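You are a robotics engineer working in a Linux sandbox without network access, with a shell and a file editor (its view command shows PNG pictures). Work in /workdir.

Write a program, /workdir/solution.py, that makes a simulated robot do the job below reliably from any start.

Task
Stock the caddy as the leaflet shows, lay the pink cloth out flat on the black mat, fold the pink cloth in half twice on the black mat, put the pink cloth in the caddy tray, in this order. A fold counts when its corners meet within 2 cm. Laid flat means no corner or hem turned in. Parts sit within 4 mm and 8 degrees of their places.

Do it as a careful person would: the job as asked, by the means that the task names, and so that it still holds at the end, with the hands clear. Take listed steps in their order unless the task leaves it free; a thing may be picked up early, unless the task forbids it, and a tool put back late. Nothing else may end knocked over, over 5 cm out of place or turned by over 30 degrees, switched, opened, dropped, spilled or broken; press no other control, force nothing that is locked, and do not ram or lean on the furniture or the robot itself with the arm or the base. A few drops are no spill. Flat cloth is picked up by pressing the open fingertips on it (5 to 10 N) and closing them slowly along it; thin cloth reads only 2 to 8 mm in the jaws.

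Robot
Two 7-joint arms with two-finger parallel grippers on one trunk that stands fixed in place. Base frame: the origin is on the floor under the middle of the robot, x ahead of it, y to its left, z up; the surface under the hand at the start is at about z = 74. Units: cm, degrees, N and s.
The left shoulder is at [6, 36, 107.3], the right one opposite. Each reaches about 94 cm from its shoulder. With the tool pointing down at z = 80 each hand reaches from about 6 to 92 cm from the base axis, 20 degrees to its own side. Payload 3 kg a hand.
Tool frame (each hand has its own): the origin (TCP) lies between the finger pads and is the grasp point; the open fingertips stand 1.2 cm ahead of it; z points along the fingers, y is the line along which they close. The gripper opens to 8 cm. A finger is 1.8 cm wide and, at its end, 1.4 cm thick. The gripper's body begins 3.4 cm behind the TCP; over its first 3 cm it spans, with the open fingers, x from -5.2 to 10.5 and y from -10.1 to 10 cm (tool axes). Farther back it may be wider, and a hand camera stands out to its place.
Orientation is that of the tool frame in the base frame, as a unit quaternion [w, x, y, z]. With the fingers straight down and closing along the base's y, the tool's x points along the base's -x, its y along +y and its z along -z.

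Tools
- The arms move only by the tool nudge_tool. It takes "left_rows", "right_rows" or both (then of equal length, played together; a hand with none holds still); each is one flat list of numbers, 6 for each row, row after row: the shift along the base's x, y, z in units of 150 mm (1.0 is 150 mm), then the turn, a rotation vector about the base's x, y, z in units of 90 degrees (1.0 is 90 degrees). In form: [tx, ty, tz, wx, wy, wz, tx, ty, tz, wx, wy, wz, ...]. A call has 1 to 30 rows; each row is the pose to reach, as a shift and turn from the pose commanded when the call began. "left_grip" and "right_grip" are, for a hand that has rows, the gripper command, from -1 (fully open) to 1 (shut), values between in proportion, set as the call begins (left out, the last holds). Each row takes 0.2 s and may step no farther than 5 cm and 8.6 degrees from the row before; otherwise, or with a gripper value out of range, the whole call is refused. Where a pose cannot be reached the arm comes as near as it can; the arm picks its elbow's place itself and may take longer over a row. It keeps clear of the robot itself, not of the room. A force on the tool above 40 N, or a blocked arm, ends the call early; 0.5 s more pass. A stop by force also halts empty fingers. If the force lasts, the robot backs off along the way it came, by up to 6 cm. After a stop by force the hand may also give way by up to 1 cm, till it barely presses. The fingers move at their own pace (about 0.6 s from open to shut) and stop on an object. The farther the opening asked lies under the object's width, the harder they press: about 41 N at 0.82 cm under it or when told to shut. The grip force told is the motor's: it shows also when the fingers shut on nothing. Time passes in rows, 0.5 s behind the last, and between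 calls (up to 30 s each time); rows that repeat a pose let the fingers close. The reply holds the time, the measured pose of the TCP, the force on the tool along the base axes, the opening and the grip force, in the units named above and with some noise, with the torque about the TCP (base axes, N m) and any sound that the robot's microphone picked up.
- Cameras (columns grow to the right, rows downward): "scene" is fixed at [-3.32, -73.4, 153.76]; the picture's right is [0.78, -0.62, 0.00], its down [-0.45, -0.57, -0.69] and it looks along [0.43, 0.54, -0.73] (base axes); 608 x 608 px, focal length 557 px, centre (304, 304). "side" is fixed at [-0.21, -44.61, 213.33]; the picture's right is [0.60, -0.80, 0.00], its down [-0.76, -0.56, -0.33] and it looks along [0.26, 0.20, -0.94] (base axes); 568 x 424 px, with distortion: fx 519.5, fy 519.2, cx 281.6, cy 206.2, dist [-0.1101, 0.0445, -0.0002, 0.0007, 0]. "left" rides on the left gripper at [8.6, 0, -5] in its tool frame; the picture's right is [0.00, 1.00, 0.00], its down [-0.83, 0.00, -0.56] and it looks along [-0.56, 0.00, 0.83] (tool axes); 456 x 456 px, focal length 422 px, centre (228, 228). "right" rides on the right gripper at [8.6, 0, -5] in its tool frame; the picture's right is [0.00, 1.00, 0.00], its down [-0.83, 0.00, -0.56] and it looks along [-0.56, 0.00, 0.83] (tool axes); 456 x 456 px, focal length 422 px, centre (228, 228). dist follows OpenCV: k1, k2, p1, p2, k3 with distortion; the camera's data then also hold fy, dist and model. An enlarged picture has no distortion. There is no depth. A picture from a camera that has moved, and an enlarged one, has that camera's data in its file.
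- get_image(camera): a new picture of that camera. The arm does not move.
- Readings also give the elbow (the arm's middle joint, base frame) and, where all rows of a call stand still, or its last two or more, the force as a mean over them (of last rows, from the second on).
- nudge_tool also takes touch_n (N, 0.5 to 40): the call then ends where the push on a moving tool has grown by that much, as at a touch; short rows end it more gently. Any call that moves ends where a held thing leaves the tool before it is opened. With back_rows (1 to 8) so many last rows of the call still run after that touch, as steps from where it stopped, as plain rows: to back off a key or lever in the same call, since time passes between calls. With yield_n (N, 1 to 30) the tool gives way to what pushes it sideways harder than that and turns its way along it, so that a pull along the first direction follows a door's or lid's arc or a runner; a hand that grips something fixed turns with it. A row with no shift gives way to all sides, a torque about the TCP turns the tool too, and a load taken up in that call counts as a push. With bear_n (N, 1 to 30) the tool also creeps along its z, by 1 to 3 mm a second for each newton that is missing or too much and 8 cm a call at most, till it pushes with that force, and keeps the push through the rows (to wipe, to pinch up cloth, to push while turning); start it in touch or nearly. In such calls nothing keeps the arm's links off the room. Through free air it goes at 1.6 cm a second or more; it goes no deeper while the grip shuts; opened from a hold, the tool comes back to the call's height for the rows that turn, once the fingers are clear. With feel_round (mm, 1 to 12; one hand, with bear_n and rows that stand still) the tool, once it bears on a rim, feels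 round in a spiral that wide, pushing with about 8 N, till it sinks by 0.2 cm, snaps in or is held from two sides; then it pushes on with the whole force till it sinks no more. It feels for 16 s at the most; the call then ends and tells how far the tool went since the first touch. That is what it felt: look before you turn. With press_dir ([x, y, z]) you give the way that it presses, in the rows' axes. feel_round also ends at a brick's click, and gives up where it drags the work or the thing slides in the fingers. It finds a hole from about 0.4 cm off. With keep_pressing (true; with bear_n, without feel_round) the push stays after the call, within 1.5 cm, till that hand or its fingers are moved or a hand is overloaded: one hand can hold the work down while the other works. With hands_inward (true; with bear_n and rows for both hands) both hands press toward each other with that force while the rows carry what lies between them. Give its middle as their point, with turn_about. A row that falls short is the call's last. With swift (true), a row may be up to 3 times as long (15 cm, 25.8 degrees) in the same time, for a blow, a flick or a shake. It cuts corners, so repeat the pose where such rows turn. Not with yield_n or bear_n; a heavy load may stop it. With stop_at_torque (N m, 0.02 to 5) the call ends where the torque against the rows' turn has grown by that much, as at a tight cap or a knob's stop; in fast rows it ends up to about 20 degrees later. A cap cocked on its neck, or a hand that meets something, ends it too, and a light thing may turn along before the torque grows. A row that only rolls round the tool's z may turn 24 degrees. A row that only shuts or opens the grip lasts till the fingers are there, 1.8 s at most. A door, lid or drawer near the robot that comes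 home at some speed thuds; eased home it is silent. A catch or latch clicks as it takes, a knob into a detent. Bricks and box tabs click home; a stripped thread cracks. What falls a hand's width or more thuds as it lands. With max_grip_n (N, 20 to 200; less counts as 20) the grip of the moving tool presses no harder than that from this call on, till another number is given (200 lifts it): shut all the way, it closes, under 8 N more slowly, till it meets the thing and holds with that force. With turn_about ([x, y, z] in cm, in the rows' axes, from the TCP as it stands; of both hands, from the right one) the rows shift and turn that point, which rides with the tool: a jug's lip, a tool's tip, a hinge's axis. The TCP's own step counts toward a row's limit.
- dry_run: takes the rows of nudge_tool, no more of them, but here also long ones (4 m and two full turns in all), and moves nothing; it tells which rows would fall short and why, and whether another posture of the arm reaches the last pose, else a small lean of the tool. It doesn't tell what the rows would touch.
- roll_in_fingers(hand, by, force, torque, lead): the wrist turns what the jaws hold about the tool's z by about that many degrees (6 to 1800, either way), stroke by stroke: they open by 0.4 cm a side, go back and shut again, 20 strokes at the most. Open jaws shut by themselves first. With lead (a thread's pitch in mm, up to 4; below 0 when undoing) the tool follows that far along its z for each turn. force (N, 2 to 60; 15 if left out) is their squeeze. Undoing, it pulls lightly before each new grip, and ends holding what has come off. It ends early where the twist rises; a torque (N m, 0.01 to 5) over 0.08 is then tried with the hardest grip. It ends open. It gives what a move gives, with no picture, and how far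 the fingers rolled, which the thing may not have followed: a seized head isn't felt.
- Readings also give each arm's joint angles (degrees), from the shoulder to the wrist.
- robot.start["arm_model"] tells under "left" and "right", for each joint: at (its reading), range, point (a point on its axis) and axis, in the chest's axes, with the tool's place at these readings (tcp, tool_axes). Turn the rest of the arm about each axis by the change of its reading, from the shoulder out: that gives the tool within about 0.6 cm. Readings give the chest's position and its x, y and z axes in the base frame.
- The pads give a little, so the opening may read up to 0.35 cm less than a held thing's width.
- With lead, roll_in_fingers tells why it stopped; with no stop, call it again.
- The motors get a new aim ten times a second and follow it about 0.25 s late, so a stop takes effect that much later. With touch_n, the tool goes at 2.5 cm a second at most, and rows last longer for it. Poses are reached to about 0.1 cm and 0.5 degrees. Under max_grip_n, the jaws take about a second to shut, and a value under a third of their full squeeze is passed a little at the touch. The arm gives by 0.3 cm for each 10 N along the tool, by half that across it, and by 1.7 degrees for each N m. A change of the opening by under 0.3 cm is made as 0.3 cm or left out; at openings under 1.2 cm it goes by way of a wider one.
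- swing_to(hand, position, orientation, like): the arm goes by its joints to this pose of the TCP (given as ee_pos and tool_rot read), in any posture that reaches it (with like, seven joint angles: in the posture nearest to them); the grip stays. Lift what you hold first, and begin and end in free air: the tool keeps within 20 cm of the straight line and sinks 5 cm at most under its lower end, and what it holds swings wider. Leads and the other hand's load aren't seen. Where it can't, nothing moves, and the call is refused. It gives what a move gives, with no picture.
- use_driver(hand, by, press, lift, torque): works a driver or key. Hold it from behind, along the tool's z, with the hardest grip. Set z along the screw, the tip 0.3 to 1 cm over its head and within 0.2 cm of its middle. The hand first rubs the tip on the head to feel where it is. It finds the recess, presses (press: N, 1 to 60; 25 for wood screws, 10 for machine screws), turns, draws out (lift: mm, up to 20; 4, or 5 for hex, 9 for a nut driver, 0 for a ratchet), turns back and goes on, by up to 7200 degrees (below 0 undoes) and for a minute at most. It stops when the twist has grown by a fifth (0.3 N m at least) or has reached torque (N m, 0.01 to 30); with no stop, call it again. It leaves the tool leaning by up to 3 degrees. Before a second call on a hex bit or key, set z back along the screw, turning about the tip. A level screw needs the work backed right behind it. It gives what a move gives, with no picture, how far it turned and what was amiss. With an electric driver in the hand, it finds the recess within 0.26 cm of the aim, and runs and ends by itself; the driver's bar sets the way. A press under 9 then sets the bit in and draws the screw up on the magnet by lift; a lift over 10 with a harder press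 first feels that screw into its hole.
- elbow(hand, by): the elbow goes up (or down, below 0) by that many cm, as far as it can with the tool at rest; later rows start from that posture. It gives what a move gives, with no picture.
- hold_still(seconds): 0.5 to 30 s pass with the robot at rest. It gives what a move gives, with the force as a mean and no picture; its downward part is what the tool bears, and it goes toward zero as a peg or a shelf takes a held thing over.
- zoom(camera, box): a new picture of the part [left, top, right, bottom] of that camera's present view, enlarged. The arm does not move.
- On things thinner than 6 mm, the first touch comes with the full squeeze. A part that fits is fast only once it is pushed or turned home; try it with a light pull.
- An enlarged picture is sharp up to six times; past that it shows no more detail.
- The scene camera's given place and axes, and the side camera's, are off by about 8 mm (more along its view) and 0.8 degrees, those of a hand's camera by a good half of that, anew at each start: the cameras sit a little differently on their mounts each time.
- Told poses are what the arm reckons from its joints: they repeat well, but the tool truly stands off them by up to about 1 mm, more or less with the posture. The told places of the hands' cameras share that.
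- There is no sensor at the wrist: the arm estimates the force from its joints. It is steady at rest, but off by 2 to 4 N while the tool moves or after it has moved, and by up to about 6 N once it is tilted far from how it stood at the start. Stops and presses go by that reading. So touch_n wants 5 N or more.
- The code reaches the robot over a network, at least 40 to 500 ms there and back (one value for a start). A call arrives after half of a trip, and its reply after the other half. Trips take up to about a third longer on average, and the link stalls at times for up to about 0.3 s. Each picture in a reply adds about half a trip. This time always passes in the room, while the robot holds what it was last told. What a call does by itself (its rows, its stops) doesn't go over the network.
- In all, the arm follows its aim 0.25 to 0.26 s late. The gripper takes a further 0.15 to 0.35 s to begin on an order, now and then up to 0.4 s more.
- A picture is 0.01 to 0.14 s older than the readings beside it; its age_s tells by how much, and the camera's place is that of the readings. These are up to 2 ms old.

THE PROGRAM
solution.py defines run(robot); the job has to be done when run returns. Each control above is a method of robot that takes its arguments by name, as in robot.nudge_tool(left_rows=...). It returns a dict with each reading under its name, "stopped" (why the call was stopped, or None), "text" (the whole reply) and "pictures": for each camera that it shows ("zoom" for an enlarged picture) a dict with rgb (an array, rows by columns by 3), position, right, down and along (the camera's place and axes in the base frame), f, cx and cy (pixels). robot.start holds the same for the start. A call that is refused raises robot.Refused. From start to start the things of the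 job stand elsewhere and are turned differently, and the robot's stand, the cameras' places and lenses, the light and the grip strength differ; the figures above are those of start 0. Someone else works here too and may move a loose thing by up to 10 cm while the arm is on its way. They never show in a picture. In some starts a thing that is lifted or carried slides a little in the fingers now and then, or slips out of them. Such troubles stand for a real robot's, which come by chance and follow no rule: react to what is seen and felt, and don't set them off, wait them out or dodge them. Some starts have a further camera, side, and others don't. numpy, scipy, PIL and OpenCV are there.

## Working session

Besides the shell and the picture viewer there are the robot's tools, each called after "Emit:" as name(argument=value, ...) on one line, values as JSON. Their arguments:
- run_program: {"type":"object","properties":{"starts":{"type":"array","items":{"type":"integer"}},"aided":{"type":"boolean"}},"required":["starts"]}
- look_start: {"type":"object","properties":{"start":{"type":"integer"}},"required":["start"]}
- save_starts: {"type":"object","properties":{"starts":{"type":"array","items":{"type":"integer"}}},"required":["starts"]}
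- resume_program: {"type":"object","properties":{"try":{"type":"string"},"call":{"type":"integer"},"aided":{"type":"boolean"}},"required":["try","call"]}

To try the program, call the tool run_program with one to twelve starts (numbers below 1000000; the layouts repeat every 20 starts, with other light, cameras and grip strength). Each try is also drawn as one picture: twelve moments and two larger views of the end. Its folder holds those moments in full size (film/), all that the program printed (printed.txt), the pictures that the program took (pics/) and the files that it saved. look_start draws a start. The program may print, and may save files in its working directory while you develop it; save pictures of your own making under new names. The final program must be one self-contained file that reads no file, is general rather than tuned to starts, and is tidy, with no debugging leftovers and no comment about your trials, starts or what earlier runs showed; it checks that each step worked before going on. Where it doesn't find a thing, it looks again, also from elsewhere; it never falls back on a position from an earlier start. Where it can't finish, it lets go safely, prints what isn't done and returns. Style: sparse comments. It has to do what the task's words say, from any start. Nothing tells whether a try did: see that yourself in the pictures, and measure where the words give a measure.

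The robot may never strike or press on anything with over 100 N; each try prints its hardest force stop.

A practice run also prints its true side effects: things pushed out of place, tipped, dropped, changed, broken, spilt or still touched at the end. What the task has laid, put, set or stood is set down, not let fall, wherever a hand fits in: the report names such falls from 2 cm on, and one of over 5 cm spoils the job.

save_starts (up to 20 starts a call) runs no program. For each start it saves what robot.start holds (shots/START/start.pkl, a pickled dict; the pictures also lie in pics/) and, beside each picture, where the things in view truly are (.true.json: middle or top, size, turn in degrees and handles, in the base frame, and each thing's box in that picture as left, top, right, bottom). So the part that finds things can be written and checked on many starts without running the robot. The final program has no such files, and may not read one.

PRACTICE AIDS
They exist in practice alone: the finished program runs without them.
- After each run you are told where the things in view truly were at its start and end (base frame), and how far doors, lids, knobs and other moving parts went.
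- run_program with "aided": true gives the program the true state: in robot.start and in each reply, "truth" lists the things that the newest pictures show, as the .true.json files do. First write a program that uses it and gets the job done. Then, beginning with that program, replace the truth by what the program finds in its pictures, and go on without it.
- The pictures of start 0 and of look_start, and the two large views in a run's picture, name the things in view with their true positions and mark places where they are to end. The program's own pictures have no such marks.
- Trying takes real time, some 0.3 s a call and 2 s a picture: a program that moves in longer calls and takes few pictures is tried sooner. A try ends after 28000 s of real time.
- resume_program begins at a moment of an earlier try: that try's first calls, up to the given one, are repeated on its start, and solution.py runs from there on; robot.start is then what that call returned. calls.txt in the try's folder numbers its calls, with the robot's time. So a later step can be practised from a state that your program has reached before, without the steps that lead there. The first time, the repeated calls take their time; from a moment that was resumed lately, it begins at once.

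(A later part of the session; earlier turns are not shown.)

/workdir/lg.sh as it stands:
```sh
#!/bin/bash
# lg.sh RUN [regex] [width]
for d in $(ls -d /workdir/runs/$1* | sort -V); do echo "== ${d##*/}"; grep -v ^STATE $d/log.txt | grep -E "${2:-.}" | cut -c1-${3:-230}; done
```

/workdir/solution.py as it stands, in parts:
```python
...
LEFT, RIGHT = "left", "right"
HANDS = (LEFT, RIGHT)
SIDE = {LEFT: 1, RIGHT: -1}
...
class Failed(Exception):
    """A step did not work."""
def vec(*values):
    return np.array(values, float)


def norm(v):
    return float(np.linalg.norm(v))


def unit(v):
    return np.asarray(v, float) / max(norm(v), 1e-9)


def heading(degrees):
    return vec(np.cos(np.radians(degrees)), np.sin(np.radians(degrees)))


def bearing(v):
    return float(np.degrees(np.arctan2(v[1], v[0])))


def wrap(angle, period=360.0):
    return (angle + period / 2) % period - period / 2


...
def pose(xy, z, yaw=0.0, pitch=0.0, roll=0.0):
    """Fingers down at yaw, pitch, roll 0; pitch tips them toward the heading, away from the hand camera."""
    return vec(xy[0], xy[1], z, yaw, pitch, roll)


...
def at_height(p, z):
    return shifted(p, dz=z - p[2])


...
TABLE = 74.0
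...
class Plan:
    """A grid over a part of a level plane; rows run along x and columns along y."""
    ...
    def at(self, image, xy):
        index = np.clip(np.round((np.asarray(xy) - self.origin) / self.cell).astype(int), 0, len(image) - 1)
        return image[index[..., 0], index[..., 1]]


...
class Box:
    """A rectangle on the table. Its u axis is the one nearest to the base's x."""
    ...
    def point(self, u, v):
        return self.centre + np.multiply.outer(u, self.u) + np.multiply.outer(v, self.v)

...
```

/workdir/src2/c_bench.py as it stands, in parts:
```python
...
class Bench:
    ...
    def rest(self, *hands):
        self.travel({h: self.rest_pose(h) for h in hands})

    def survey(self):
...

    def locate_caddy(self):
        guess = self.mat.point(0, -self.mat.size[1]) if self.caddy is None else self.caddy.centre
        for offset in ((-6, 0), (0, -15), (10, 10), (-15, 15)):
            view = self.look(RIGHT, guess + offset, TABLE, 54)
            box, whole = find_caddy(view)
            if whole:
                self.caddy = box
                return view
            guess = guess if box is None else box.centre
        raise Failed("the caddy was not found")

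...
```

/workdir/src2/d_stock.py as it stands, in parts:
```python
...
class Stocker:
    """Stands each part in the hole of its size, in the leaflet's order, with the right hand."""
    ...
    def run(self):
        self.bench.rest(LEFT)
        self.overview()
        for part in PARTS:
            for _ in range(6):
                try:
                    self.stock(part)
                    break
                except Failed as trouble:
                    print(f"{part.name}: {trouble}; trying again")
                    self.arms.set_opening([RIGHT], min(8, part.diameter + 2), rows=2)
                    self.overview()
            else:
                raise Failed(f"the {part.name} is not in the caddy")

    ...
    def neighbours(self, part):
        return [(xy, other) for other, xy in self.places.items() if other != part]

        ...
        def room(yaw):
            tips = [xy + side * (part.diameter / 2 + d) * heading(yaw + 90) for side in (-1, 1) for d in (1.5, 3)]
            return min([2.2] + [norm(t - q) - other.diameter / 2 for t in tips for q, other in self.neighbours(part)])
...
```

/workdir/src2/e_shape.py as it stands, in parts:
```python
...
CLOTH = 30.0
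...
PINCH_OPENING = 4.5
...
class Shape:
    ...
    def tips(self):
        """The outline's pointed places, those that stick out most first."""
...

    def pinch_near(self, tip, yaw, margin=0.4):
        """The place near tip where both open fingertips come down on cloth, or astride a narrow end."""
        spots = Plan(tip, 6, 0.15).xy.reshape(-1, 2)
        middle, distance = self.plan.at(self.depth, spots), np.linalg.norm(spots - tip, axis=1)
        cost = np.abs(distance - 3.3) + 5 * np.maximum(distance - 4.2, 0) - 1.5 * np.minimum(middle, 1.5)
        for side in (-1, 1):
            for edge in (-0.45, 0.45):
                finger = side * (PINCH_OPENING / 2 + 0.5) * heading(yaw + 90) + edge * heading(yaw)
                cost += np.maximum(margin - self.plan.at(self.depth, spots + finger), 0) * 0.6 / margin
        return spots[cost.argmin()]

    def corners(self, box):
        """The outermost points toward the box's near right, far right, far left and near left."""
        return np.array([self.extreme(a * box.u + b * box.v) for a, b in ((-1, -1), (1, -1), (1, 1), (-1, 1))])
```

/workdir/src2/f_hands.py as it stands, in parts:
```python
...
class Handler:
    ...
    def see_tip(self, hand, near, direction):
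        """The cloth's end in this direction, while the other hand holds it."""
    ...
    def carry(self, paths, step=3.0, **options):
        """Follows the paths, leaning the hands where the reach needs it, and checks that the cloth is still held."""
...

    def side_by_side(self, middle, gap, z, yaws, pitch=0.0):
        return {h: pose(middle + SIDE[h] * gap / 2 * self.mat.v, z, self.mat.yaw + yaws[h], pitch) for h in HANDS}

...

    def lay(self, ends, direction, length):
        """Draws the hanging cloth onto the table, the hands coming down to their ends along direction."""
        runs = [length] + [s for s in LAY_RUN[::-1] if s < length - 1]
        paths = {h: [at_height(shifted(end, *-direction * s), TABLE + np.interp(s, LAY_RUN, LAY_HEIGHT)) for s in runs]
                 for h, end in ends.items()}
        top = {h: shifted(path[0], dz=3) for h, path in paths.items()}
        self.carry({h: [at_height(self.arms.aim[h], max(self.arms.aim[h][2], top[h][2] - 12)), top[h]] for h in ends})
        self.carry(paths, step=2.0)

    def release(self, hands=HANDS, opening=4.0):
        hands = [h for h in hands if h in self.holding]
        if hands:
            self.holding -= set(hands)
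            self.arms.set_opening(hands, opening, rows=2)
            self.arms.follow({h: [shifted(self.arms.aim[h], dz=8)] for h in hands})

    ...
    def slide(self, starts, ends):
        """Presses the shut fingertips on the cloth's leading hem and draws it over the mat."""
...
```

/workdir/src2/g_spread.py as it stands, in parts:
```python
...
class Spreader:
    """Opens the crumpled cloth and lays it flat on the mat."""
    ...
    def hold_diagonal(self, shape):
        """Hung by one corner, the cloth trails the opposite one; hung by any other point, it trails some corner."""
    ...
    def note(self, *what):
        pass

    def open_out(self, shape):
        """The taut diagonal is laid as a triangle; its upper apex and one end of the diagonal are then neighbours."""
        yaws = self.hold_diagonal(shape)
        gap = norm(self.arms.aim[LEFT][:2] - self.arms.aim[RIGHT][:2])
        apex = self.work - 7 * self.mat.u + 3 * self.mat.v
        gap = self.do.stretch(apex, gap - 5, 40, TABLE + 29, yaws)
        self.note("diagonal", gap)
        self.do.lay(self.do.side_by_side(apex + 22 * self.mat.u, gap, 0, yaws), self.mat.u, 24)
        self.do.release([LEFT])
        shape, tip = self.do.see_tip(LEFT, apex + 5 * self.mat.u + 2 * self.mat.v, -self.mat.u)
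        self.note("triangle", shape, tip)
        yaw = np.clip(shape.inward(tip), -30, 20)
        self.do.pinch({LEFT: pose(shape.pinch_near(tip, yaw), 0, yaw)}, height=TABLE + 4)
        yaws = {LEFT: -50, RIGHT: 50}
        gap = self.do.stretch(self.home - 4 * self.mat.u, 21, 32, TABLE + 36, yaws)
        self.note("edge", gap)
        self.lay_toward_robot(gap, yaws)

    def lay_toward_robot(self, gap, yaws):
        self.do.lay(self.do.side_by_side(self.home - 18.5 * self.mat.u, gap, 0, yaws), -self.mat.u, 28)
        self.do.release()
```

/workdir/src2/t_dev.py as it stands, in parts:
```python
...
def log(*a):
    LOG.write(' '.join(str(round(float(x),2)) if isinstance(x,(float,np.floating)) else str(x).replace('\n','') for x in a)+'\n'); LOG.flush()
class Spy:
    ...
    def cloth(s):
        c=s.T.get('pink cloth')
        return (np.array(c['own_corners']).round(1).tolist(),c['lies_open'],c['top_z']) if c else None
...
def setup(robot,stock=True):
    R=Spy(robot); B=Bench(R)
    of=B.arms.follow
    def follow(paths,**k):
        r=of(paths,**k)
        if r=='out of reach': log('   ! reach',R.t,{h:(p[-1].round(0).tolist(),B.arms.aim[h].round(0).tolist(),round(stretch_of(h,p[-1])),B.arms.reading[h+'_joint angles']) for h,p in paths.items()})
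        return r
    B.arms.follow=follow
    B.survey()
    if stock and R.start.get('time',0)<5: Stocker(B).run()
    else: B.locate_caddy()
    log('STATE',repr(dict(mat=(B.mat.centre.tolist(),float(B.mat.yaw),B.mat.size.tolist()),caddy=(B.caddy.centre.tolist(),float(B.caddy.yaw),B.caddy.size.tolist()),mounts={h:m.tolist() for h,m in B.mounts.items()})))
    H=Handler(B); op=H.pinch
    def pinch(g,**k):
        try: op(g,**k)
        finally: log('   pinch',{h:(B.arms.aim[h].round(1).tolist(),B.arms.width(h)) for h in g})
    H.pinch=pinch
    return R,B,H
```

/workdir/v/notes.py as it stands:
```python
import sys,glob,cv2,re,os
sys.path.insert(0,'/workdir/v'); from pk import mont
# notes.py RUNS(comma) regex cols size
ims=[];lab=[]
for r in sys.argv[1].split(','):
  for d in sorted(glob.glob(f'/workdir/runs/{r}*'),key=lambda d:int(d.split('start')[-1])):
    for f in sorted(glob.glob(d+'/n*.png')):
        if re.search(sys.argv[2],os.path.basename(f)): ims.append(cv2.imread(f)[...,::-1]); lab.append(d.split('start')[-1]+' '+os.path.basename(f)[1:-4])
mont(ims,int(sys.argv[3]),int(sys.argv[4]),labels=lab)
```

Emit:
run_program(starts=[2,3,4,5,10,11,12,16], aided=true)

```text
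start 2: the program ran to its end; ended at 121 s after 67 calls; force stops 0; side effects: none; picture: runs/046_start2/film.png
truly, at the start (base frame, cm): spray bottle middle [43.7, -34.7, 79.7], turned -29.0 degrees; glue stick middle [48.9, -42.6, 78.6], turned -119.0 degrees; oil dropper middle [48.1, -23.4, 78.4], turned -109.0 degrees; tube of nozzle needles middle [48.7, -19.3, 78.3], turned -123.0 degrees; pink cloth middle [69.0, 41.4, 76.0], its own corners [[58.5, 37.6, 74.1], [68.9, 40.3, 74.1], [74.7, 50.8, 74.1], [71.0, 33.1, 74.3]], 20% lying open; black mat top [63.2, 7.0, 74.3], turned -90.0 degrees; caddy tray top [64.7, -29.5, 74.7], turned -90.0 degrees; cleaning caddy middle [64.7, -26.8, 75.6], turned -90.0 degrees
truly, at the end (base frame, cm): spray bottle middle [43.7, -34.7, 79.7], turned -29.0 degrees; glue stick middle [48.9, -42.6, 78.6], turned -119.0 degrees; oil dropper middle [48.1, -23.4, 78.4], turned -109.0 degrees; tube of nozzle needles middle [48.7, -19.3, 78.3], turned -123.0 degrees; pink cloth middle [53.6, 9.6, 74.5], its own corners [[39.4, -5.0, 74.5], [39.1, 23.3, 73.7], [68.5, 24.3, 74.4], [66.2, -5.2, 74.4]], 92% lying open; black mat top [63.2, 7.0, 74.3], turned -90.0 degrees; caddy tray top [64.7, -29.5, 74.7], turned -90.0 degrees

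start 3: the program ran to its end; ended at 126 s after 69 calls; force stops 0; side effects: none; picture: runs/046_start3/film.png
truly, at the start (base frame, cm): spray bottle middle [52.5, -43.5, 79.7], turned -147.0 degrees; glue stick middle [48.6, -15.5, 78.6], turned 16.0 degrees; oil dropper middle [53.5, -19.9, 78.4], turned -100.0 degrees; tube of nozzle needles middle [57.2, -13.7, 78.3], turned -99.0 degrees; pink cloth middle [67.2, 41.3, 76.0], its own corners [[57.6, 41.5, 74.4], [68.0, 41.2, 74.1], [75.9, 51.1, 74.2], [61.8, 36.9, 74.1]], 21% lying open; black mat top [68.2, 12.0, 74.3], turned -90.0 degrees; caddy tray top [69.7, -24.5, 74.7], turned -90.0 degrees; cleaning caddy middle [69.7, -21.8, 75.6], turned -90.0 degrees
truly, at the end (base frame, cm): spray bottle middle [52.5, -43.5, 79.7], turned -147.0 degrees; glue stick middle [48.6, -15.5, 78.6], turned 16.0 degrees; oil dropper middle [53.5, -19.9, 78.4], turned -100.0 degrees; tube of nozzle needles middle [57.2, -13.7, 78.3], turned -99.0 degrees; pink cloth middle [58.5, 14.2, 74.6], its own corners [[43.9, 1.8, 73.3], [72.4, 1.1, 74.4], [71.2, 30.5, 75.0], [44.6, 24.6, 72.3]], 85% lying open; black mat top [68.2, 12.0, 74.3], turned -90.0 degrees; caddy tray top [69.7, -24.5, 74.7], turned -90.0 degrees

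start 4: the program ran to its end; ended at 152 s after 71 calls; force stops 0; side effects: none; picture: runs/046_start4/film.png
truly, at the start (base frame, cm): spray bottle middle [48.4, -42.8, 79.7], turned 155.0 degrees; glue stick middle [43.8, -9.8, 78.6], turned -153.0 degrees; oil dropper middle [44.0, -28.5, 78.4], turned -109.0 degrees; tube of nozzle needles middle [48.9, -18.2, 78.3], turned -113.0 degrees; pink cloth middle [59.5, 41.2, 76.4], its own corners [[48.0, 41.0, 74.3], [60.1, 39.8, 74.1], [68.2, 51.1, 74.1], [53.0, 37.3, 77.7]], 19% lying open; black mat top [63.2, 7.0, 74.3], turned -90.0 degrees; caddy tray top [64.7, -29.5, 74.7], turned -90.0 degrees; cleaning caddy middle [64.7, -26.8, 75.6], turned -90.0 degrees
truly, at the end (base frame, cm): spray bottle middle [48.4, -42.8, 79.7], turned 155.0 degrees; glue stick middle [43.8, -9.8, 78.6], turned -153.0 degrees; oil dropper middle [44.0, -28.5, 78.4], turned -109.0 degrees; tube of nozzle needles middle [48.9, -18.2, 78.3], turned -113.0 degrees; pink cloth middle [54.4, 8.8, 74.7], its own corners [[39.0, -4.7, 75.4], [67.5, -5.9, 74.4], [68.8, 23.4, 74.6], [42.0, 22.4, 74.1]], 87% lying open; black mat top [63.2, 7.0, 74.3], turned -90.0 degrees; caddy tray top [64.7, -29.5, 74.7], turned -90.0 degrees

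start 5: the program ran to its end; ended at 129 s after 64 calls; force stops 0; side effects: none; picture: runs/046_start5/film.png
truly, at the start (base frame, cm): spray bottle middle [42.3, -40.8, 79.7], turned -155.0 degrees; glue stick middle [36.9, -26.8, 78.6], turned 97.0 degrees; oil dropper middle [34.4, -11.1, 78.4], turned -117.0 degrees; tube of nozzle needles middle [40.9, -14.7, 78.3], turned -114.0 degrees; pink cloth middle [55.7, 44.9, 76.2], its own corners [[45.7, 39.8, 74.1], [56.1, 42.7, 74.1], [61.4, 56.4, 74.1], [56.1, 37.4, 74.1]], 20% lying open; black mat top [53.2, 17.0, 74.3], turned -90.0 degrees; caddy tray top [54.7, -19.5, 74.7], turned -90.0 degrees; cleaning caddy middle [54.7, -16.8, 75.6], turned -90.0 degrees; test cube middle [92.1, -31.7, 75.5], turned -81.0 degrees; leaflet middle [87.1, 12.9, 87.3], turned -94.0 degrees
truly, at the end (base frame, cm): spray bottle middle [42.3, -40.8, 79.7], turned -155.0 degrees; glue stick middle [36.9, -26.8, 78.6], turned 97.0 degrees; oil dropper middle [34.4, -11.1, 78.4], turned -117.0 degrees; tube of nozzle needles middle [40.9, -14.7, 78.3], turned -114.0 degrees; pink cloth middle [47.4, 18.8, 74.8], its own corners [[32.7, 6.1, 75.0], [59.8, 3.9, 74.4], [61.9, 32.6, 74.4], [35.9, 32.0, 74.5]], 81% lying open; black mat top [53.2, 17.0, 74.3], turned -90.0 degrees; caddy tray top [54.7, -19.5, 74.7], turned -90.0 degrees; leaflet middle [87.1, 12.9, 87.3], turned -94.0 degrees

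start 10: the program ran to its end; ended at 50 s after 29 calls; force stops 4, the hardest at 60 N; side effects: none; picture: runs/046_start10/film.png
truly, at the start (base frame, cm): spray bottle middle [36.8, -38.4, 79.7], turned -31.0 degrees; glue stick middle [33.4, -16.0, 78.6], turned -82.0 degrees; oil dropper middle [40.1, -32.5, 78.4], turned -73.0 degrees; tube of nozzle needles middle [36.8, -21.7, 78.3], turned -88.0 degrees; pink cloth middle [57.5, 40.9, 75.9], its own corners [[47.0, 41.1, 74.5], [58.0, 39.6, 74.1], [65.2, 49.6, 74.1], [53.8, 34.7, 74.1]], 20% lying open; black mat top [53.2, 7.0, 74.3], turned -90.0 degrees; caddy tray top [54.7, -29.5, 74.7], turned -90.0 degrees; cleaning caddy middle [54.7, -26.8, 75.6], turned -90.0 degrees; leaflet middle [85.0, 2.3, 87.3], turned -98.0 degrees
truly, at the end (base frame, cm): spray bottle middle [36.8, -38.4, 79.7], turned -31.0 degrees; glue stick middle [33.4, -16.0, 78.6], turned -82.0 degrees; oil dropper middle [40.1, -32.5, 78.4], turned -73.0 degrees; tube of nozzle needles middle [36.8, -21.7, 78.3], turned -88.0 degrees; pink cloth middle [57.5, 40.9, 75.9], its own corners [[47.0, 41.1, 74.5], [58.0, 39.6, 74.1], [65.2, 49.6, 74.1], [53.8, 34.7, 74.1]], 20% lying open; black mat top [53.2, 7.0, 74.3], turned -90.0 degrees; caddy tray top [54.7, -29.5, 74.7], turned -90.0 degrees
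FAILED the caddy was not found

start 11: the program ran to its end; ended at 228 s after 110 calls; force stops 0; side effects: care cloth is still touched; picture: runs/046_start11/film.png
truly, at the start (base frame, cm): spray bottle middle [47.2, -54.5, 79.7], turned 123.0 degrees; glue stick middle [40.1, -34.3, 78.6], turned 67.0 degrees; oil dropper middle [36.5, -39.6, 78.4], turned -80.0 degrees; tube of nozzle needles middle [33.7, -28.3, 78.3], turned -66.0 degrees; pink cloth middle [59.3, 31.3, 76.0], its own corners [[51.3, 24.6, 74.1], [60.2, 30.2, 74.1], [62.4, 41.1, 74.4], [62.1, 25.2, 74.1]], 19% lying open; black mat top [53.2, -3.0, 74.3], turned -90.0 degrees; caddy tray top [54.7, -39.5, 74.7], turned -90.0 degrees; cleaning caddy middle [54.7, -36.8, 75.6], turned -90.0 degrees
truly, at the end (base frame, cm): spray bottle middle [47.2, -54.5, 79.7], turned 123.0 degrees; glue stick middle [40.1, -34.3, 78.6], turned 67.0 degrees; oil dropper middle [36.5, -39.6, 78.4], turned -80.0 degrees; tube of nozzle needles middle [33.7, -28.3, 78.3], turned -66.0 degrees; pink cloth middle [57.8, 4.7, 75.3], its own corners [[57.1, 21.2, 74.1], [48.4, 7.5, 74.5], [58.6, -14.7, 77.4], [45.5, 4.4, 75.0]], 36% lying open; black mat top [53.2, -3.0, 74.3], turned -90.0 degrees; caddy tray top [54.7, -39.5, 74.7], turned -90.0 degrees; cleaning caddy middle [54.7, -36.8, 75.6], turned -90.0 degrees; leaflet middle [89.4, -23.9, 87.3], turned -79.0 degrees
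FAILED the fingers did not get hold of the cloth

start 12: the program ran to its end; ended at 127 s after 66 calls; force stops 0; side effects: care cloth is still touched; picture: runs/046_start12/film.png
truly, at the start (base frame, cm): spray bottle middle [38.2, -64.5, 79.7], turned 146.0 degrees; glue stick middle [40.2, -55.0, 78.6], turned -172.0 degrees; oil dropper middle [35.8, -53.4, 78.4], turned -114.0 degrees; tube of nozzle needles middle [36.5, -49.0, 78.3], turned -74.0 degrees; pink cloth middle [60.9, 9.3, 76.1], its own corners [[51.3, 3.4, 74.1], [61.1, 7.6, 74.1], [67.9, 20.8, 74.1], [62.4, 3.5, 74.1]], 21% lying open; black mat top [53.2, -23.0, 74.3], turned -90.0 degrees; caddy tray top [54.7, -59.5, 74.7], turned -90.0 degrees; cleaning caddy middle [54.7, -56.8, 75.6], turned -90.0 degrees; leaflet middle [87.8, -26.2, 87.3], turned -78.0 degrees
truly, at the end (base frame, cm): spray bottle middle [38.2, -64.5, 79.7], turned 146.0 degrees; glue stick middle [40.2, -55.0, 78.6], turned -172.0 degrees; oil dropper middle [35.8, -53.4, 78.4], turned -114.0 degrees; tube of nozzle needles middle [36.5, -49.0, 78.3], turned -74.0 degrees; pink cloth middle [56.0, 2.1, 75.1], its own corners [[59.8, -14.8, 78.3], [53.7, -7.3, 75.1], [60.8, 18.8, 75.5], [55.1, -3.1, 74.5]], 31% lying open; black mat top [53.2, -23.0, 74.3], turned -90.0 degrees; caddy tray top [54.7, -59.5, 74.7], turned -90.0 degrees; leaflet middle [87.8, -26.2, 87.3], turned -78.0 degrees; cleaning caddy middle [54.7, -56.8, 75.6], turned -90.0 degrees
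FAILED the fingers did not get hold of the cloth

start 16: the program ran to its end; ended at 132 s after 71 calls; force stops 1, the hardest at 40 N; side effects: none; picture: runs/046_start16/film.png
truly, at the start (base frame, cm): spray bottle middle [49.7, -51.0, 79.7], turned -4.0 degrees; glue stick middle [46.1, -28.6, 78.6], turned 166.0 degrees; oil dropper middle [46.8, -40.4, 78.4], turned -85.0 degrees; tube of nozzle needles middle [39.5, -24.8, 78.3], turned -68.0 degrees; pink cloth middle [58.8, 36.7, 76.3], its own corners [[47.7, 38.5, 74.5], [59.0, 37.0, 74.1], [67.2, 46.2, 74.1], [51.9, 34.9, 78.5]], 20% lying open; black mat top [58.2, 2.0, 74.3], turned -90.0 degrees; caddy tray top [59.7, -34.5, 74.7], turned -90.0 degrees; cleaning caddy middle [59.7, -31.8, 75.6], turned -90.0 degrees
truly, at the end (base frame, cm): spray bottle middle [49.7, -51.0, 79.7], turned -4.0 degrees; glue stick middle [46.1, -28.6, 78.6], turned 166.0 degrees; oil dropper middle [46.8, -40.4, 78.4], turned -85.0 degrees; tube of nozzle needles middle [39.5, -24.8, 78.3], turned -68.0 degrees; pink cloth middle [49.1, 4.8, 74.7], its own corners [[34.5, -9.9, 75.7], [57.0, -5.9, 75.1], [62.9, 18.1, 74.4], [34.1, 17.7, 73.3]], 85% lying open; black mat top [58.2, 2.0, 74.3], turned -90.0 degrees; caddy tray top [59.7, -34.5, 74.7], turned -90.0 degrees; cleaning caddy middle [59.7, -31.8, 75.6], turned -90.0 degrees
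```

```bash
cd /workdir; ./lg.sh 046 '.' 250 | sed 's/|.*//' ; tail -8 runs/046_start10/calls.txt | cut -c1-200; python3 v/notes.py 046 'kite|tri|laid' 6 310
```

```text
== 046_start2
[25] 25 pile area 0.188 [[79.8 49.2]] 
   pinch {'left': ([76.5, 49.2, 76.2, 39.3, 0.0, 0.0], 0.22)}
[37] 56 kite area 0.311 [46.  -0.7] 36.42 
   pinch {'right': ([48.3, 1.7, 76.6, 65.0, 0.0, 0.0], 0.25)}
[45] 77 diagonal 39.6 
[51] 88 triangle area 0.241 [52.8 17.1] 
   pinch {'left': ([56.1, 16.8, 76.5, -7.0, 0.0, 0.0], 0.26)}
[58] 106 edge 23.33 
[67] 121 laid area 0.899 [[39.4 -5. ] [66.2 -5.1] [68.5 24.4] [39.1 23.3]] 
== 046_start3
[25] 32 pile area 0.192 [[75.7 51.2]] 
   pinch {'left': ([74.6, 48.0, 76.2, 53.0, 0.0, 0.0], 0.29)}
[37] 62 kite area 0.281 [60.2  3.6] 36.39 
   pinch {'right': ([60.6, 7.4, 76.4, 83.3, 0.0, 0.0], 0.27)}
[45] 84 diagonal 38.82 
[51] 96 triangle area 0.271 [58.5 22.4] 
   pinch {'left': ([61.8, 22.4, 76.6, -10.8, 0.0, 0.0], 0.2)}
[58] 110 edge 23.18 
[69] 126 laid area 0.842 [[44.1  1.2] [72.4  1. ] [71.3 30.7] [44.6 25.4]] 
== 046_start4
[27] 38 pile area 0.175 [[68.5 50.6]] 
   pinch {'left': ([67.4, 47.5, 76.2, -104.1, 0.0, 0.0], 0.3)}
[39] 77 kite area 0.293 [59.4  0.2] 35.3 
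   pinch {'right': ([60.2, 3.8, 76.7, 78.6, 0.0, 0.0], 0.25)}
[47] 101 diagonal 38.66 
[53] 114 triangle area 0.254 [52.6 16.9] 
   pinch {'left': ([56.1, 16.7, 76.6, -1.6, 0.0, 0.0], 0.23)}
[60] 130 edge 22.59 
[71] 151 laid area 0.844 [[39.1 -4.7] [67.6 -5.9] [69.  23.3] [41.8 21.9]] 
== 046_start5
[25] 32 pile area 0.163 [[61.3 56.3]] 
   pinch {'left': ([63.1, 53.4, 76.2, -69.5, 0.0, 0.0], 0.27)}
[37] 65 kite area 0.435 [43.   7.6] 37.45 
   pinch {'right': ([43.0, 10.9, 76.5, 95.9, 0.0, 0.0], 0.24)}
[44] 84 diagonal 36.6 
[50] 96 triangle area 0.309 [43.2 25.7] 
   pinch {'left': ([46.5, 25.7, 76.6, 10.5, 0.0, 0.0], 0.26)}
[57] 114 edge 21.13 
[64] 129 laid area 0.777 [[32.5  6. ] [59.6  3.9] [61.8 32.5] [33.1 29.7]] 
== 046_start10
   ! 41.5 stopped in row 7 (left hand): the force on the tool passed its limit at 60 
   ! 44.6 stopped in row 2 (right hand): the force on the tool passed its limit at 47
   ! 46.7 stopped in row 2 (right hand): the force on the tool passed its limit at 49
   ! 48.9 stopped in row 2 (right hand): the force on the tool passed its limit at 57
FAILED the caddy was not found
== 046_start11
[25] 28 pile area 0.181 [[63.2 41.1]] 
   pinch {'left': ([64.9, 37.7, 76.4, -64.8, 0.0, 0.0], 0.34)}
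[37] 60 kite area 0.068 [46.9  6.6] 18.43 
   pinch {'left': ([46.9, 9.9, 76.6, -87.2, 0.0, 0.0], 0.53)}
[51] 96 kite area 0.131 [42.6  1.6] 23.43 
   pinch {'left': ([42.6, 4.9, 76.6, -100.5, 0.0, 0.0], 0.28)}
[66] 137 kite area 0.153 [38.7 -4.3] 29.94 
   pinch {'left': ([39.3, -1.0, 76.5, -108.1, 0.0, 0.0], 0.25)}
[81] 177 kite area 0.299 [ 37.  -10.3] 36.1 
   pinch {'right': ([38.3, -7.3, 76.5, 70.3, 0.0, 0.0], 0.34)}
[88] 197 diagonal 36.63 
[94] 209 triangle area 0.266 [45.6  4.2] 
   ! reach 210.6 {'left': ([49.0, 4.0, 78.0, 2.0, 0.0, 0.0], [48.0, 6.0, 94.0, 2.0, -11.0, 0.0], 45, [52.4, 10.8, -19.1, 124.7, 12.1, 55.3, 27.0])}
   ! reach 211.6 {'left': ([48.0, 6.0, 75.0, 2.0, -11.0, 0.0], [48.0, 6.0, 94.0, 2.0, -11.0, 0.0], 48, [52.4, 11.0, -19.1, 124.7, 12.1, 55.2, 26.9])}
   ! reach 217.7 {'left': ([48.0, 6.0, 75.0, 2.0, -11.0, 0.0], [48.0, 6.0, 94.0, 2.0, -11.0, 0.0], 48, [52.2, 11.0, -18.9, 124.8, 12.1, 55.1, 27.0])}
   ! reach 223.3 {'left': ([48.0, 6.0, 75.0, 2.0, -11.0, 0.0], [48.0, 6.0, 94.0, 2.0, -11.0, 0.0], 48, [52.0, 11.0, -18.7, 124.7, 12.1, 55.1, 27.0])}
   pinch {'left': ([48.3, 5.9, 94.3, 1.5, -11.5, 0.3], 4.46)}
FAILED the fingers did not get hold of the cloth
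== 046_start12
[25] 36 pile area 0.202 [[68.2 20.4]] 
   pinch {'left': ([69.0, 16.6, 76.2, -78.5, 0.0, 0.0], 0.26)}
[37] 69 kite area 0.238 [ 47.5 -11.8] 31.84 
   pinch {'right': ([47.6, -8.2, 76.4, 89.5, 0.0, 0.0], 0.26)}
[44] 88 diagonal 26.4 
[50] 102 triangle area 0.246 [46.8 -2.2] 
   ! reach 104.8 {'left': ([50.0, -2.0, 78.0, 9.0, 0.0, 0.0], [48.0, 2.0, 97.0, 3.0, -25.0, 0.0], 50, [25.7, 16.7, 8.8, 110.3, 12.6, 73.9, 31.3])}
   ! reach 106.0 {'left': ([48.0, 2.0, 75.0, 3.0, -25.0, 0.0], [48.0, 2.0, 97.0, 3.0, -25.0, 0.0], 54, [25.7, 16.8, 8.8, 110.4, 12.6, 73.8, 31.3])}
   ! reach 113.6 {'left': ([48.0, 2.0, 75.0, 3.0, -25.0, 0.0], [48.0, 2.0, 97.0, 3.0, -25.0, 0.0], 54, [25.7, 16.8, 8.8, 110.4, 12.6, 73.7, 31.3])}
   ! reach 120.7 {'left': ([48.0, 2.0, 75.0, 3.0, -25.0, 0.0], [48.0, 2.0, 97.0, 3.0, -25.0, 0.0], 54, [25.6, 16.8, 8.9, 110.4, 12.5, 73.8, 31.3])}
   pinch {'left': ([48.1, 2.3, 97.4, 2.5, -25.0, 0.2], 4.52)}
FAILED the fingers did not get hold of the cloth
== 046_start16
[25] 31 pile area 0.183 [[67.1 45.9]] 
   ! 43.6 stopped in row 1 (left hand): the force on the tool passed its limit at 40 
   pinch {'left': ([66.7, 42.6, 76.1, -105.5, 0.0, 0.0], 0.28)}
[39] 64 kite area 0.247 [47.6 -5. ] 34.96 
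   pinch {'right': ([49.1, -1.6, 76.5, 66.5, 0.0, 0.0], 0.25)}
[47] 84 diagonal 38.11 
[53] 97 triangle area 0.252 [47.9 11.9] 
   pinch {'left': ([51.2, 11.8, 76.6, -3.9, 0.0, 0.0], 0.2)}
[60] 112 edge 22.01 
[71] 131 laid area 0.835 [[ 34.8 -10.2] [ 62.1  -4.7] [ 63.6  18.5] [ 34.4  17.4]] 
22 41.5 s nudge_tool
23 42.0 s get_image
24 44.6 s nudge_tool
25 45.0 s get_image
26 46.7 s nudge_tool
27 47.2 s get_image
28 48.9 s nudge_tool
29 49.5 s get_image
```

View /workdir/v/m.png

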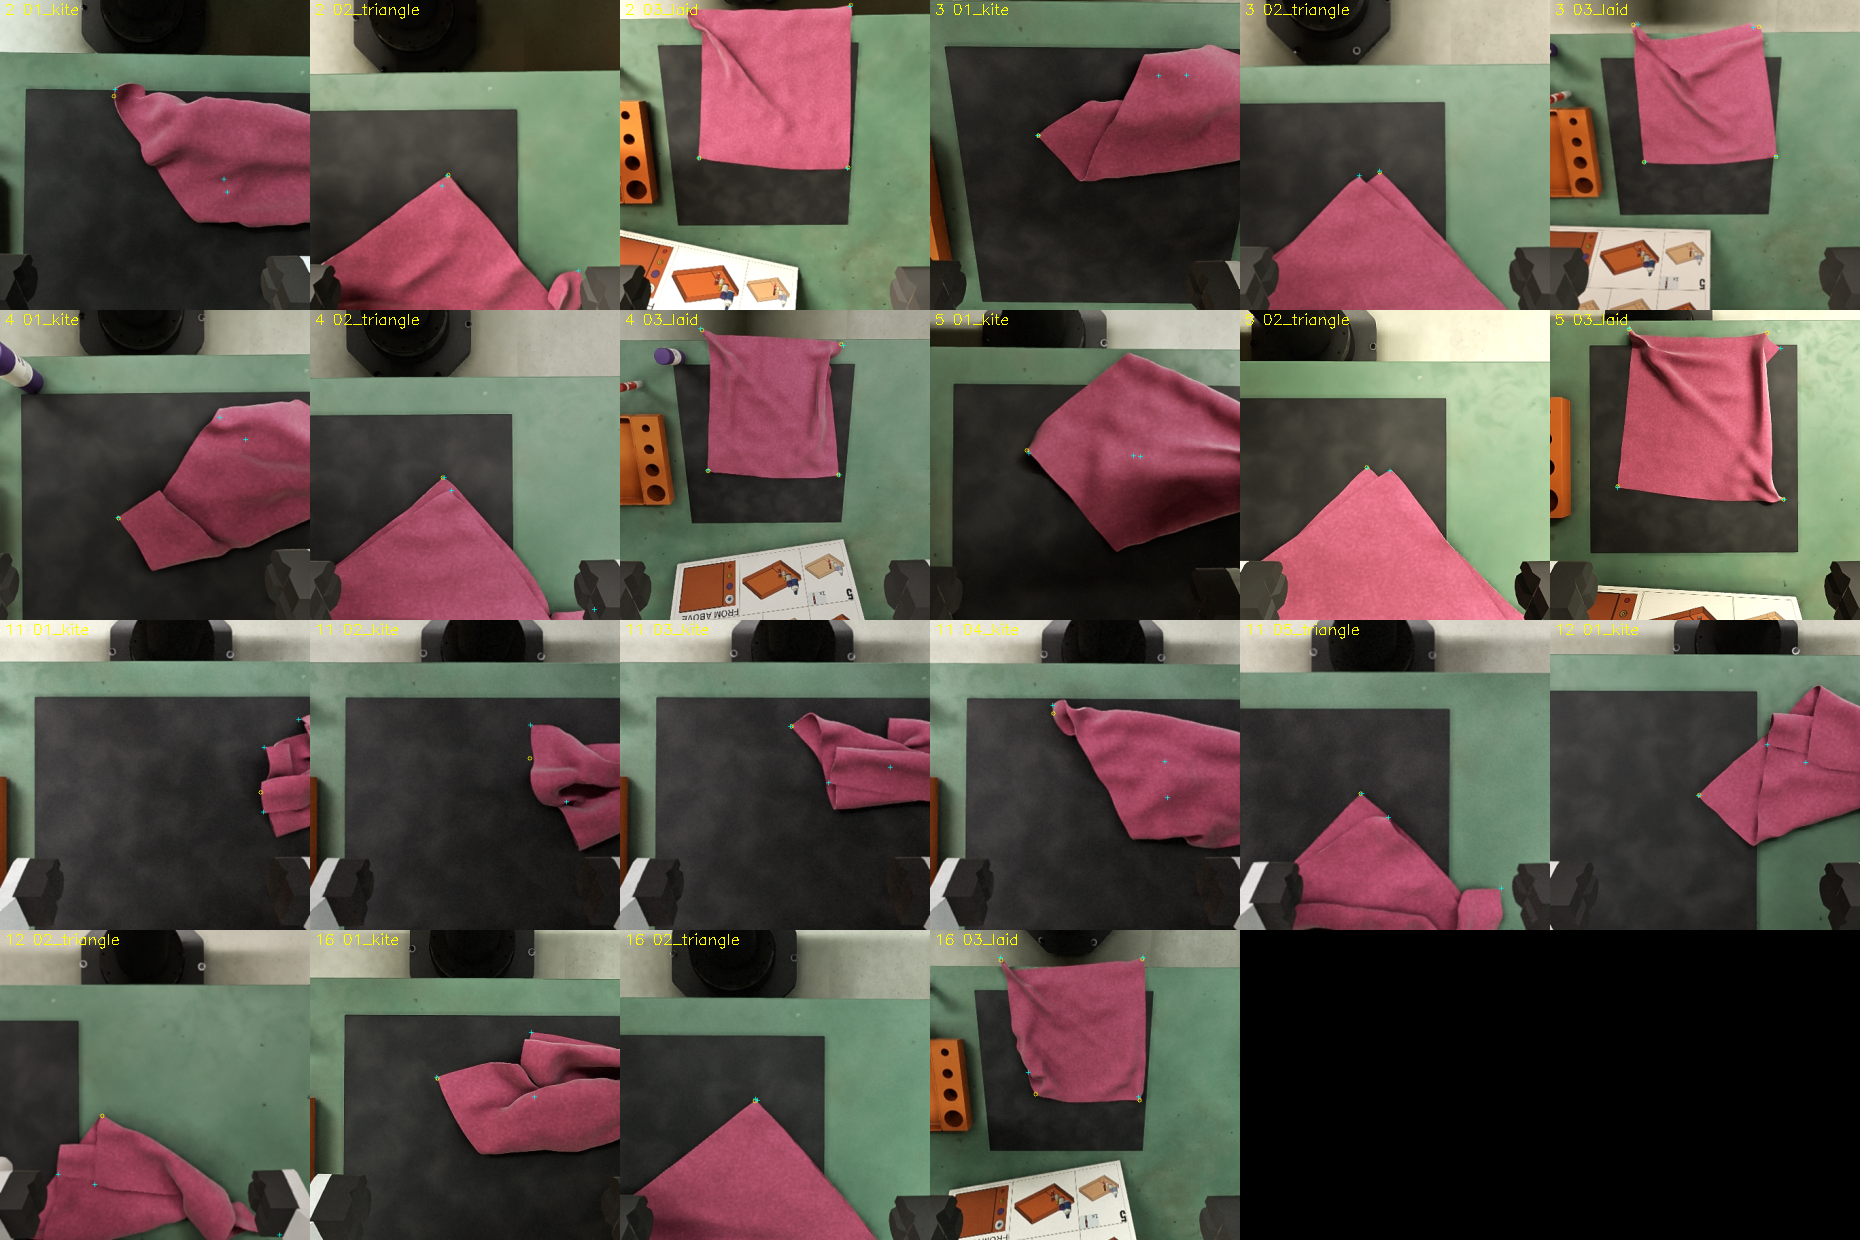

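View /workdir/runs/046_start10/film.png

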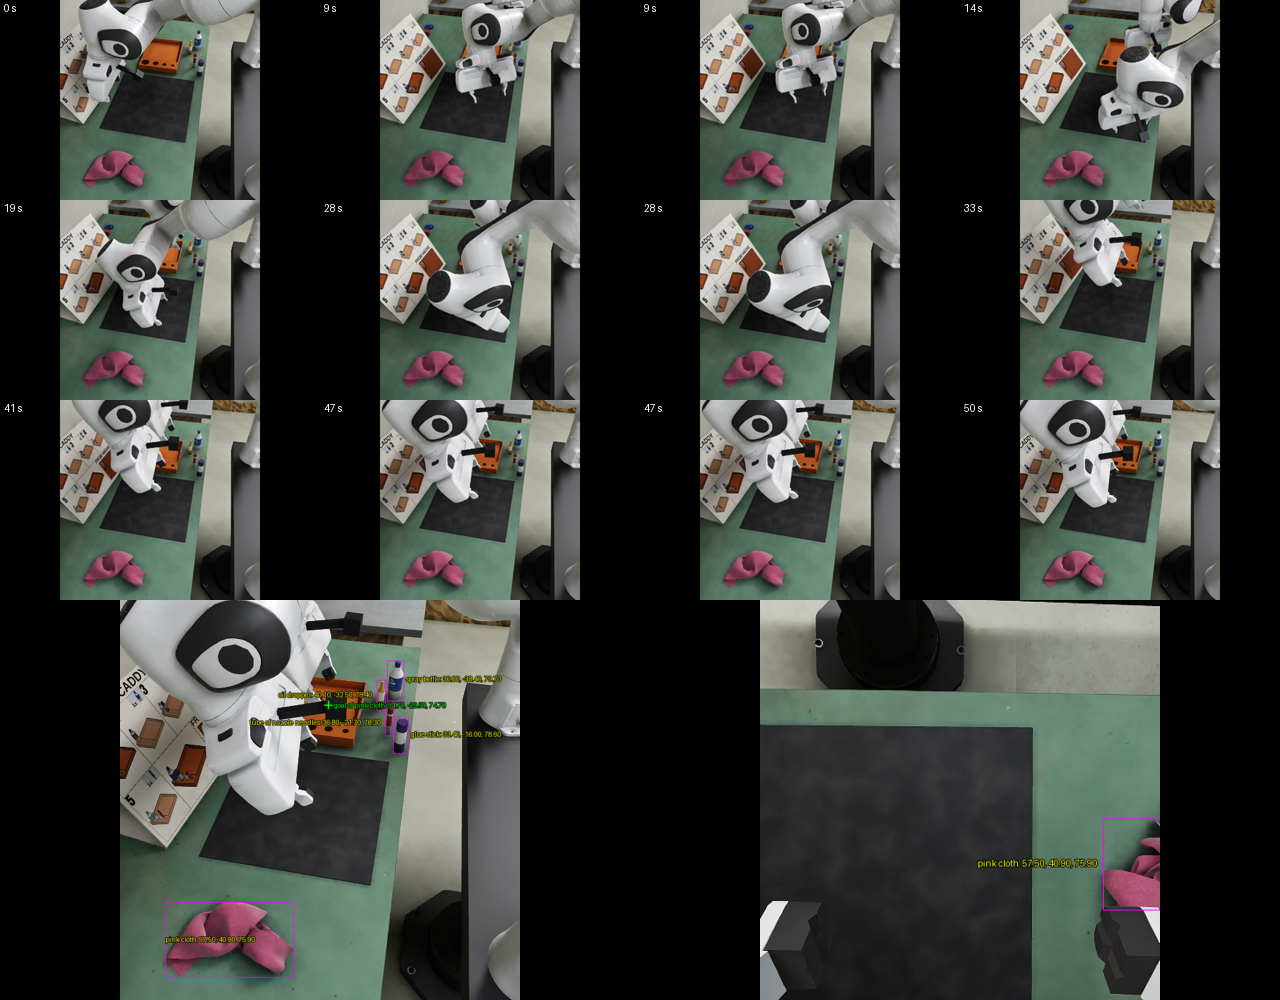

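```bash
cd /workdir; python3 - <<'EOF'
p='src2/e_shape.py'; s=open(p).read()
a=s.index('    def pinch_near'); b=s.index('    def corners')
s=s[:a]+'''    def room(self, spots, yaw):
        """How far inside the outline the edges of both open fingertips come down, for a pinch at each spot."""
        return np.array([self.plan.at(self.depth, spots + side * (PINCH_OPENING / 2 + 0.5) * heading(yaw + 90)
                                      + edge * heading(yaw)) for side in (-1, 1) for edge in (-0.45, 0.45)])

    def pinch_near(self, tip, yaw):
        """The place near tip where both fingertips come down on cloth, or astride a narrow end."""
        spots = Plan(tip, 6, 0.15).xy.reshape(-1, 2)
        middle, distance = self.plan.at(self.depth, spots), np.linalg.norm(spots - tip, axis=1)
        cost = np.abs(distance - 3.3) + 5 * np.maximum(distance - 4.2, 0) - 1.5 * np.minimum(middle, 1.5)
        return spots[np.argmin(cost + 1.5 * np.maximum(0.4 - self.room(spots, yaw), 0).sum(0))]

    def pinch_inside(self, corner, yaw):
        """The place nearest to the corner where both fingertips are well on the cloth."""
        spots = Plan(corner, 9, 0.1).xy.reshape(-1, 2)
        short = np.maximum(0.9 - self.room(spots, yaw).min(0), 0)
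        return spots[np.argmin(np.linalg.norm(spots - corner, axis=1) + 30 * short)]

'''+s[b:]
open(p,'w').write(s)

p='src2/f_hands.py'; s=open(p).read()
a=s.index('    def side_by_side'); b=s.index('    def lay(')
s=s[:a]+'''    def side_by_side(self, middle, gap, z, yaws):
        return {h: pose(middle + SIDE[h] * gap / 2 * self.mat.v, z, self.mat.yaw + yaws[h]) for h in HANDS}

    def gap(self):
        return norm(self.arms.aim[LEFT][:2] - self.arms.aim[RIGHT][:2])

    def stretch(self, middle, gap, most, z, yaws, pull=5):
        """Lifts the cloth with both hands and draws them apart till it is taut. Returns their distance."""
        start = self.side_by_side(middle, gap, z, yaws)
        rise = {h: at_height((self.arms.aim[h] * 3 + start[h]) / 4, (self.arms.aim[h][2] + z) / 2) for h in HANDS}
        self.carry({h: [rise[h], start[h]] for h in HANDS})
        taut = self.carry({h: [p] for h, p in self.side_by_side(middle, most, z, yaws).items()}, step=0.22, touch_n=pull)
        return self.gap() - (0.4 if taut else 0)

'''+s[b:]
open(p,'w').write(s)

p='src2/g_spread.py'; s=open(p).read()
a=s.index('    def open_out')
s=s[:a]+'''    def open_out(self, shape):
        """The taut diagonal is laid as a triangle; its upper apex and one end of the diagonal are then neighbours."""
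        yaws = self.hold_diagonal(shape)
        u, v = self.mat.u, self.mat.v
        apex = self.work - 7 * u + 3 * v
        gap = self.do.stretch(apex, self.do.gap() - 3, 37, TABLE + 29, yaws, pull=8)
        self.note("diagonal", gap)
        if gap < 31:
            raise Failed("the hands do not hold opposite corners")
        ends = self.do.side_by_side(apex + 22 * u, gap, 0, yaws)
        ends[RIGHT][4] = 15
        self.do.lay(ends, u, 24)
        self.do.release([LEFT])
        shape, tip = self.do.see_tip(LEFT, apex + 5 * u + 4 * v, -u)
        self.note("triangle", shape, tip)
        yaw = np.clip(shape.inward(tip), -30, 10)
        self.do.pinch({LEFT: pose(shape.pinch_near(tip, yaw), 0, yaw)}, height=TABLE + 4)
        yaws = {LEFT: -50, RIGHT: 50}
        end = self.mat.point(min(-16, 48.5 - self.mat.centre[0]), 6)
        gap = self.do.stretch(end + 15 * u, 20, 28, TABLE + 36, yaws)
        self.note("edge", gap)
        self.do.lay(self.do.side_by_side(end, gap, 0, yaws), -u, 28)
        self.do.release()

    def lay_again(self, shape, end, direction):
        """Takes the two corners that lie in this direction and draws the cloth out behind them."""
        corners = shape.corners(self.mat)
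        corners = dict(zip((RIGHT, LEFT), corners[[1, 2] if direction @ self.mat.u > 0 else [0, 3]]))
        turn = np.clip(wrap(bearing(corners[LEFT] - corners[RIGHT]) - 90), -25, 25)
        self.do.pinch({h: pose(shape.pinch_inside(corners[h], turn - 90 * SIDE[h]), 0, turn - 90 * SIDE[h]) for h in HANDS})
        yaws = {LEFT: -90, RIGHT: 90}
        gap = self.do.stretch(end - 16 * direction, min(self.do.gap(), 26) - 1, 28, TABLE + 33, yaws)
        self.note("edge", gap)
        self.do.lay(self.do.side_by_side(end, gap, 0, yaws), direction, 28)
        self.do.release()

    def draw_home(self, shape):
        """Draws the cloth to its place by the far hem, which unrolls what is tucked under the near one."""
        _, right, left, _ = shape.corners(self.mat)
        along = unit(left - right)
        inward = vec(-along[1], along[0])
        reach = max(norm(left - right) / 2 - 3, 11.5)
        starts = {h: shape.hem_at((left + right) / 2 + SIDE[h] * reach * along, -inward) + 1.1 * inward for h in HANDS}
        ends = {h: self.home + (CLOTH / 2 - 1.1) * self.mat.u + SIDE[h] * reach * self.mat.v for h in HANDS}
        self.do.slide(starts, ends)
'''
open(p,'w').write(s)
open('src2/e_shape.py','a').write('''
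    def hem_at(self, point, outward):
        """Where the line through point in this direction leaves the cloth."""
        line = point + np.outer(np.arange(-8, 8, 0.05), outward)
        inside = np.flatnonzero(self.plan.at(self.mask, line))
        return line[inside[-1]] if len(inside) else point
''')

p='src2/c_bench.py'; s=open(p).read()
s=s.replace("""    def locate_caddy(self):
""","""    def locate_caddy(self):
        self.rest(LEFT)
""")
open(p,'w').write(s)
p='src2/d_stock.py'; s=open(p).read()
s=s.replace("        self.bench.rest(LEFT)\n","")
open(p,'w').write(s)

p='src2/t_dev.py'; s=open(p).read()
s=s.replace("""    B.survey()
    if stock and R.start.get('time',0)<5: Stocker(B).run()
    else: B.locate_caddy()
""","""    st=STATES.get(f"{robot.start.get('time',0):.1f}")
    if st: B.mat=Box(*st['mat']); B.caddy=Box(*st['caddy']); B.mounts={h:np.array(m) for h,m in st['mounts'].items()}
    else:
        B.survey()
        if stock and R.start.get('time',0)<5: Stocker(B).run()
        else: B.locate_caddy()
""")
open(p,'w').write(s)
EOF
cat > mk2.sh <<'EOF'
#!/bin/bash
# mk2.sh testfile [try:call ...]
cd /workdir; T=${1:-src2/t_run.py}; shift
python3 - "$@" > /tmp/states.py <<'PY'
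import sys
S={}
for a in sys.argv[1:]:
    r,c=a.split(':'); t=[l.split()[1] for l in open(f'/workdir/runs/{r}/calls.txt') if l.split()[0]==c][0]
    S[t]=eval([l for l in open(f'/workdir/runs/{r}/log.txt') if l.startswith('STATE')][0][6:])
print('STATES=',repr(S))
PY
cat src2/[a-s]_*.py /tmp/states.py src2/t_dev.py $T > solution.py; python3 -m pyflakes solution.py 2>/dev/null | grep -v "imported but" ; python3 -c "import ast;ast.parse(open('/workdir/solution.py').read())"
EOF
cat > src2/t_run.py <<'EOF'
def run(robot):
    try:
        R,B,H=setup(robot,False)
        S=Spreader(H); S.note=R.note
        u=B.mat.u
        def see(tag):
            sh=H.see(S.home); R.note(tag,sh,sh.corners(B.mat)); return sh
        if R.t<60:
            sh=H.see(); R.note('pile',sh,np.array(sh.tips()[:1]))
            S.open_out(sh)
        sh=see('laid1')
        S.lay_again(sh,B.mat.point(min(10,74-B.mat.centre[0]),6),u); sh=see('laid2')
        S.lay_again(sh,S.home-18.5*u,-u); sh=see('laid3')
        S.draw_home(sh); sh=see('laid4')
    except Failed as e: print('FAILED',e); log('FAILED',e)
EOF
./mk2.sh src2/t_run.py 046_start2:67 046_start5:64; head -3 runs/046_start2/calls.txt
```

```text
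1 1.8 s nudge_tool
2 1.8 s get_image
3 1.9 s get_image
```

Emit:
resume_program(try="046_start2", call=67, aided=true)

```text
start 2: the program ran to its end; ended at 211 s after 46 calls; force stops 0; side effects: none; picture: runs/047_start2/film.png
truly, at the start (base frame, cm): spray bottle middle [43.7, -34.7, 79.7], turned -29.0 degrees; glue stick middle [48.9, -42.6, 78.6], turned -119.0 degrees; oil dropper middle [48.1, -23.4, 78.4], turned -109.0 degrees; tube of nozzle needles middle [48.7, -19.3, 78.3], turned -123.0 degrees; pink cloth middle [69.0, 41.4, 76.0], its own corners [[58.5, 37.6, 74.1], [68.9, 40.3, 74.1], [74.7, 50.8, 74.1], [71.0, 33.1, 74.3]], 20% lying open; black mat top [63.2, 7.0, 74.3], turned -90.0 degrees; caddy tray top [64.7, -29.5, 74.7], turned -90.0 degrees; cleaning caddy middle [64.7, -26.8, 75.6], turned -90.0 degrees
truly, at the end (base frame, cm): spray bottle middle [43.7, -34.7, 79.7], turned -29.0 degrees; glue stick middle [48.9, -42.6, 78.6], turned -119.0 degrees; oil dropper middle [48.1, -23.4, 78.4], turned -109.0 degrees; tube of nozzle needles middle [48.7, -19.3, 78.3], turned -123.0 degrees; pink cloth middle [60.2, 8.5, 74.4], its own corners [[45.8, -6.5, 74.4], [45.0, 22.9, 74.6], [74.8, 23.6, 74.4], [75.5, -5.9, 74.4]], 100% lying open; black mat top [63.2, 7.0, 74.3], turned -90.0 degrees; caddy tray top [64.7, -29.5, 74.7], turned -90.0 degrees
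```

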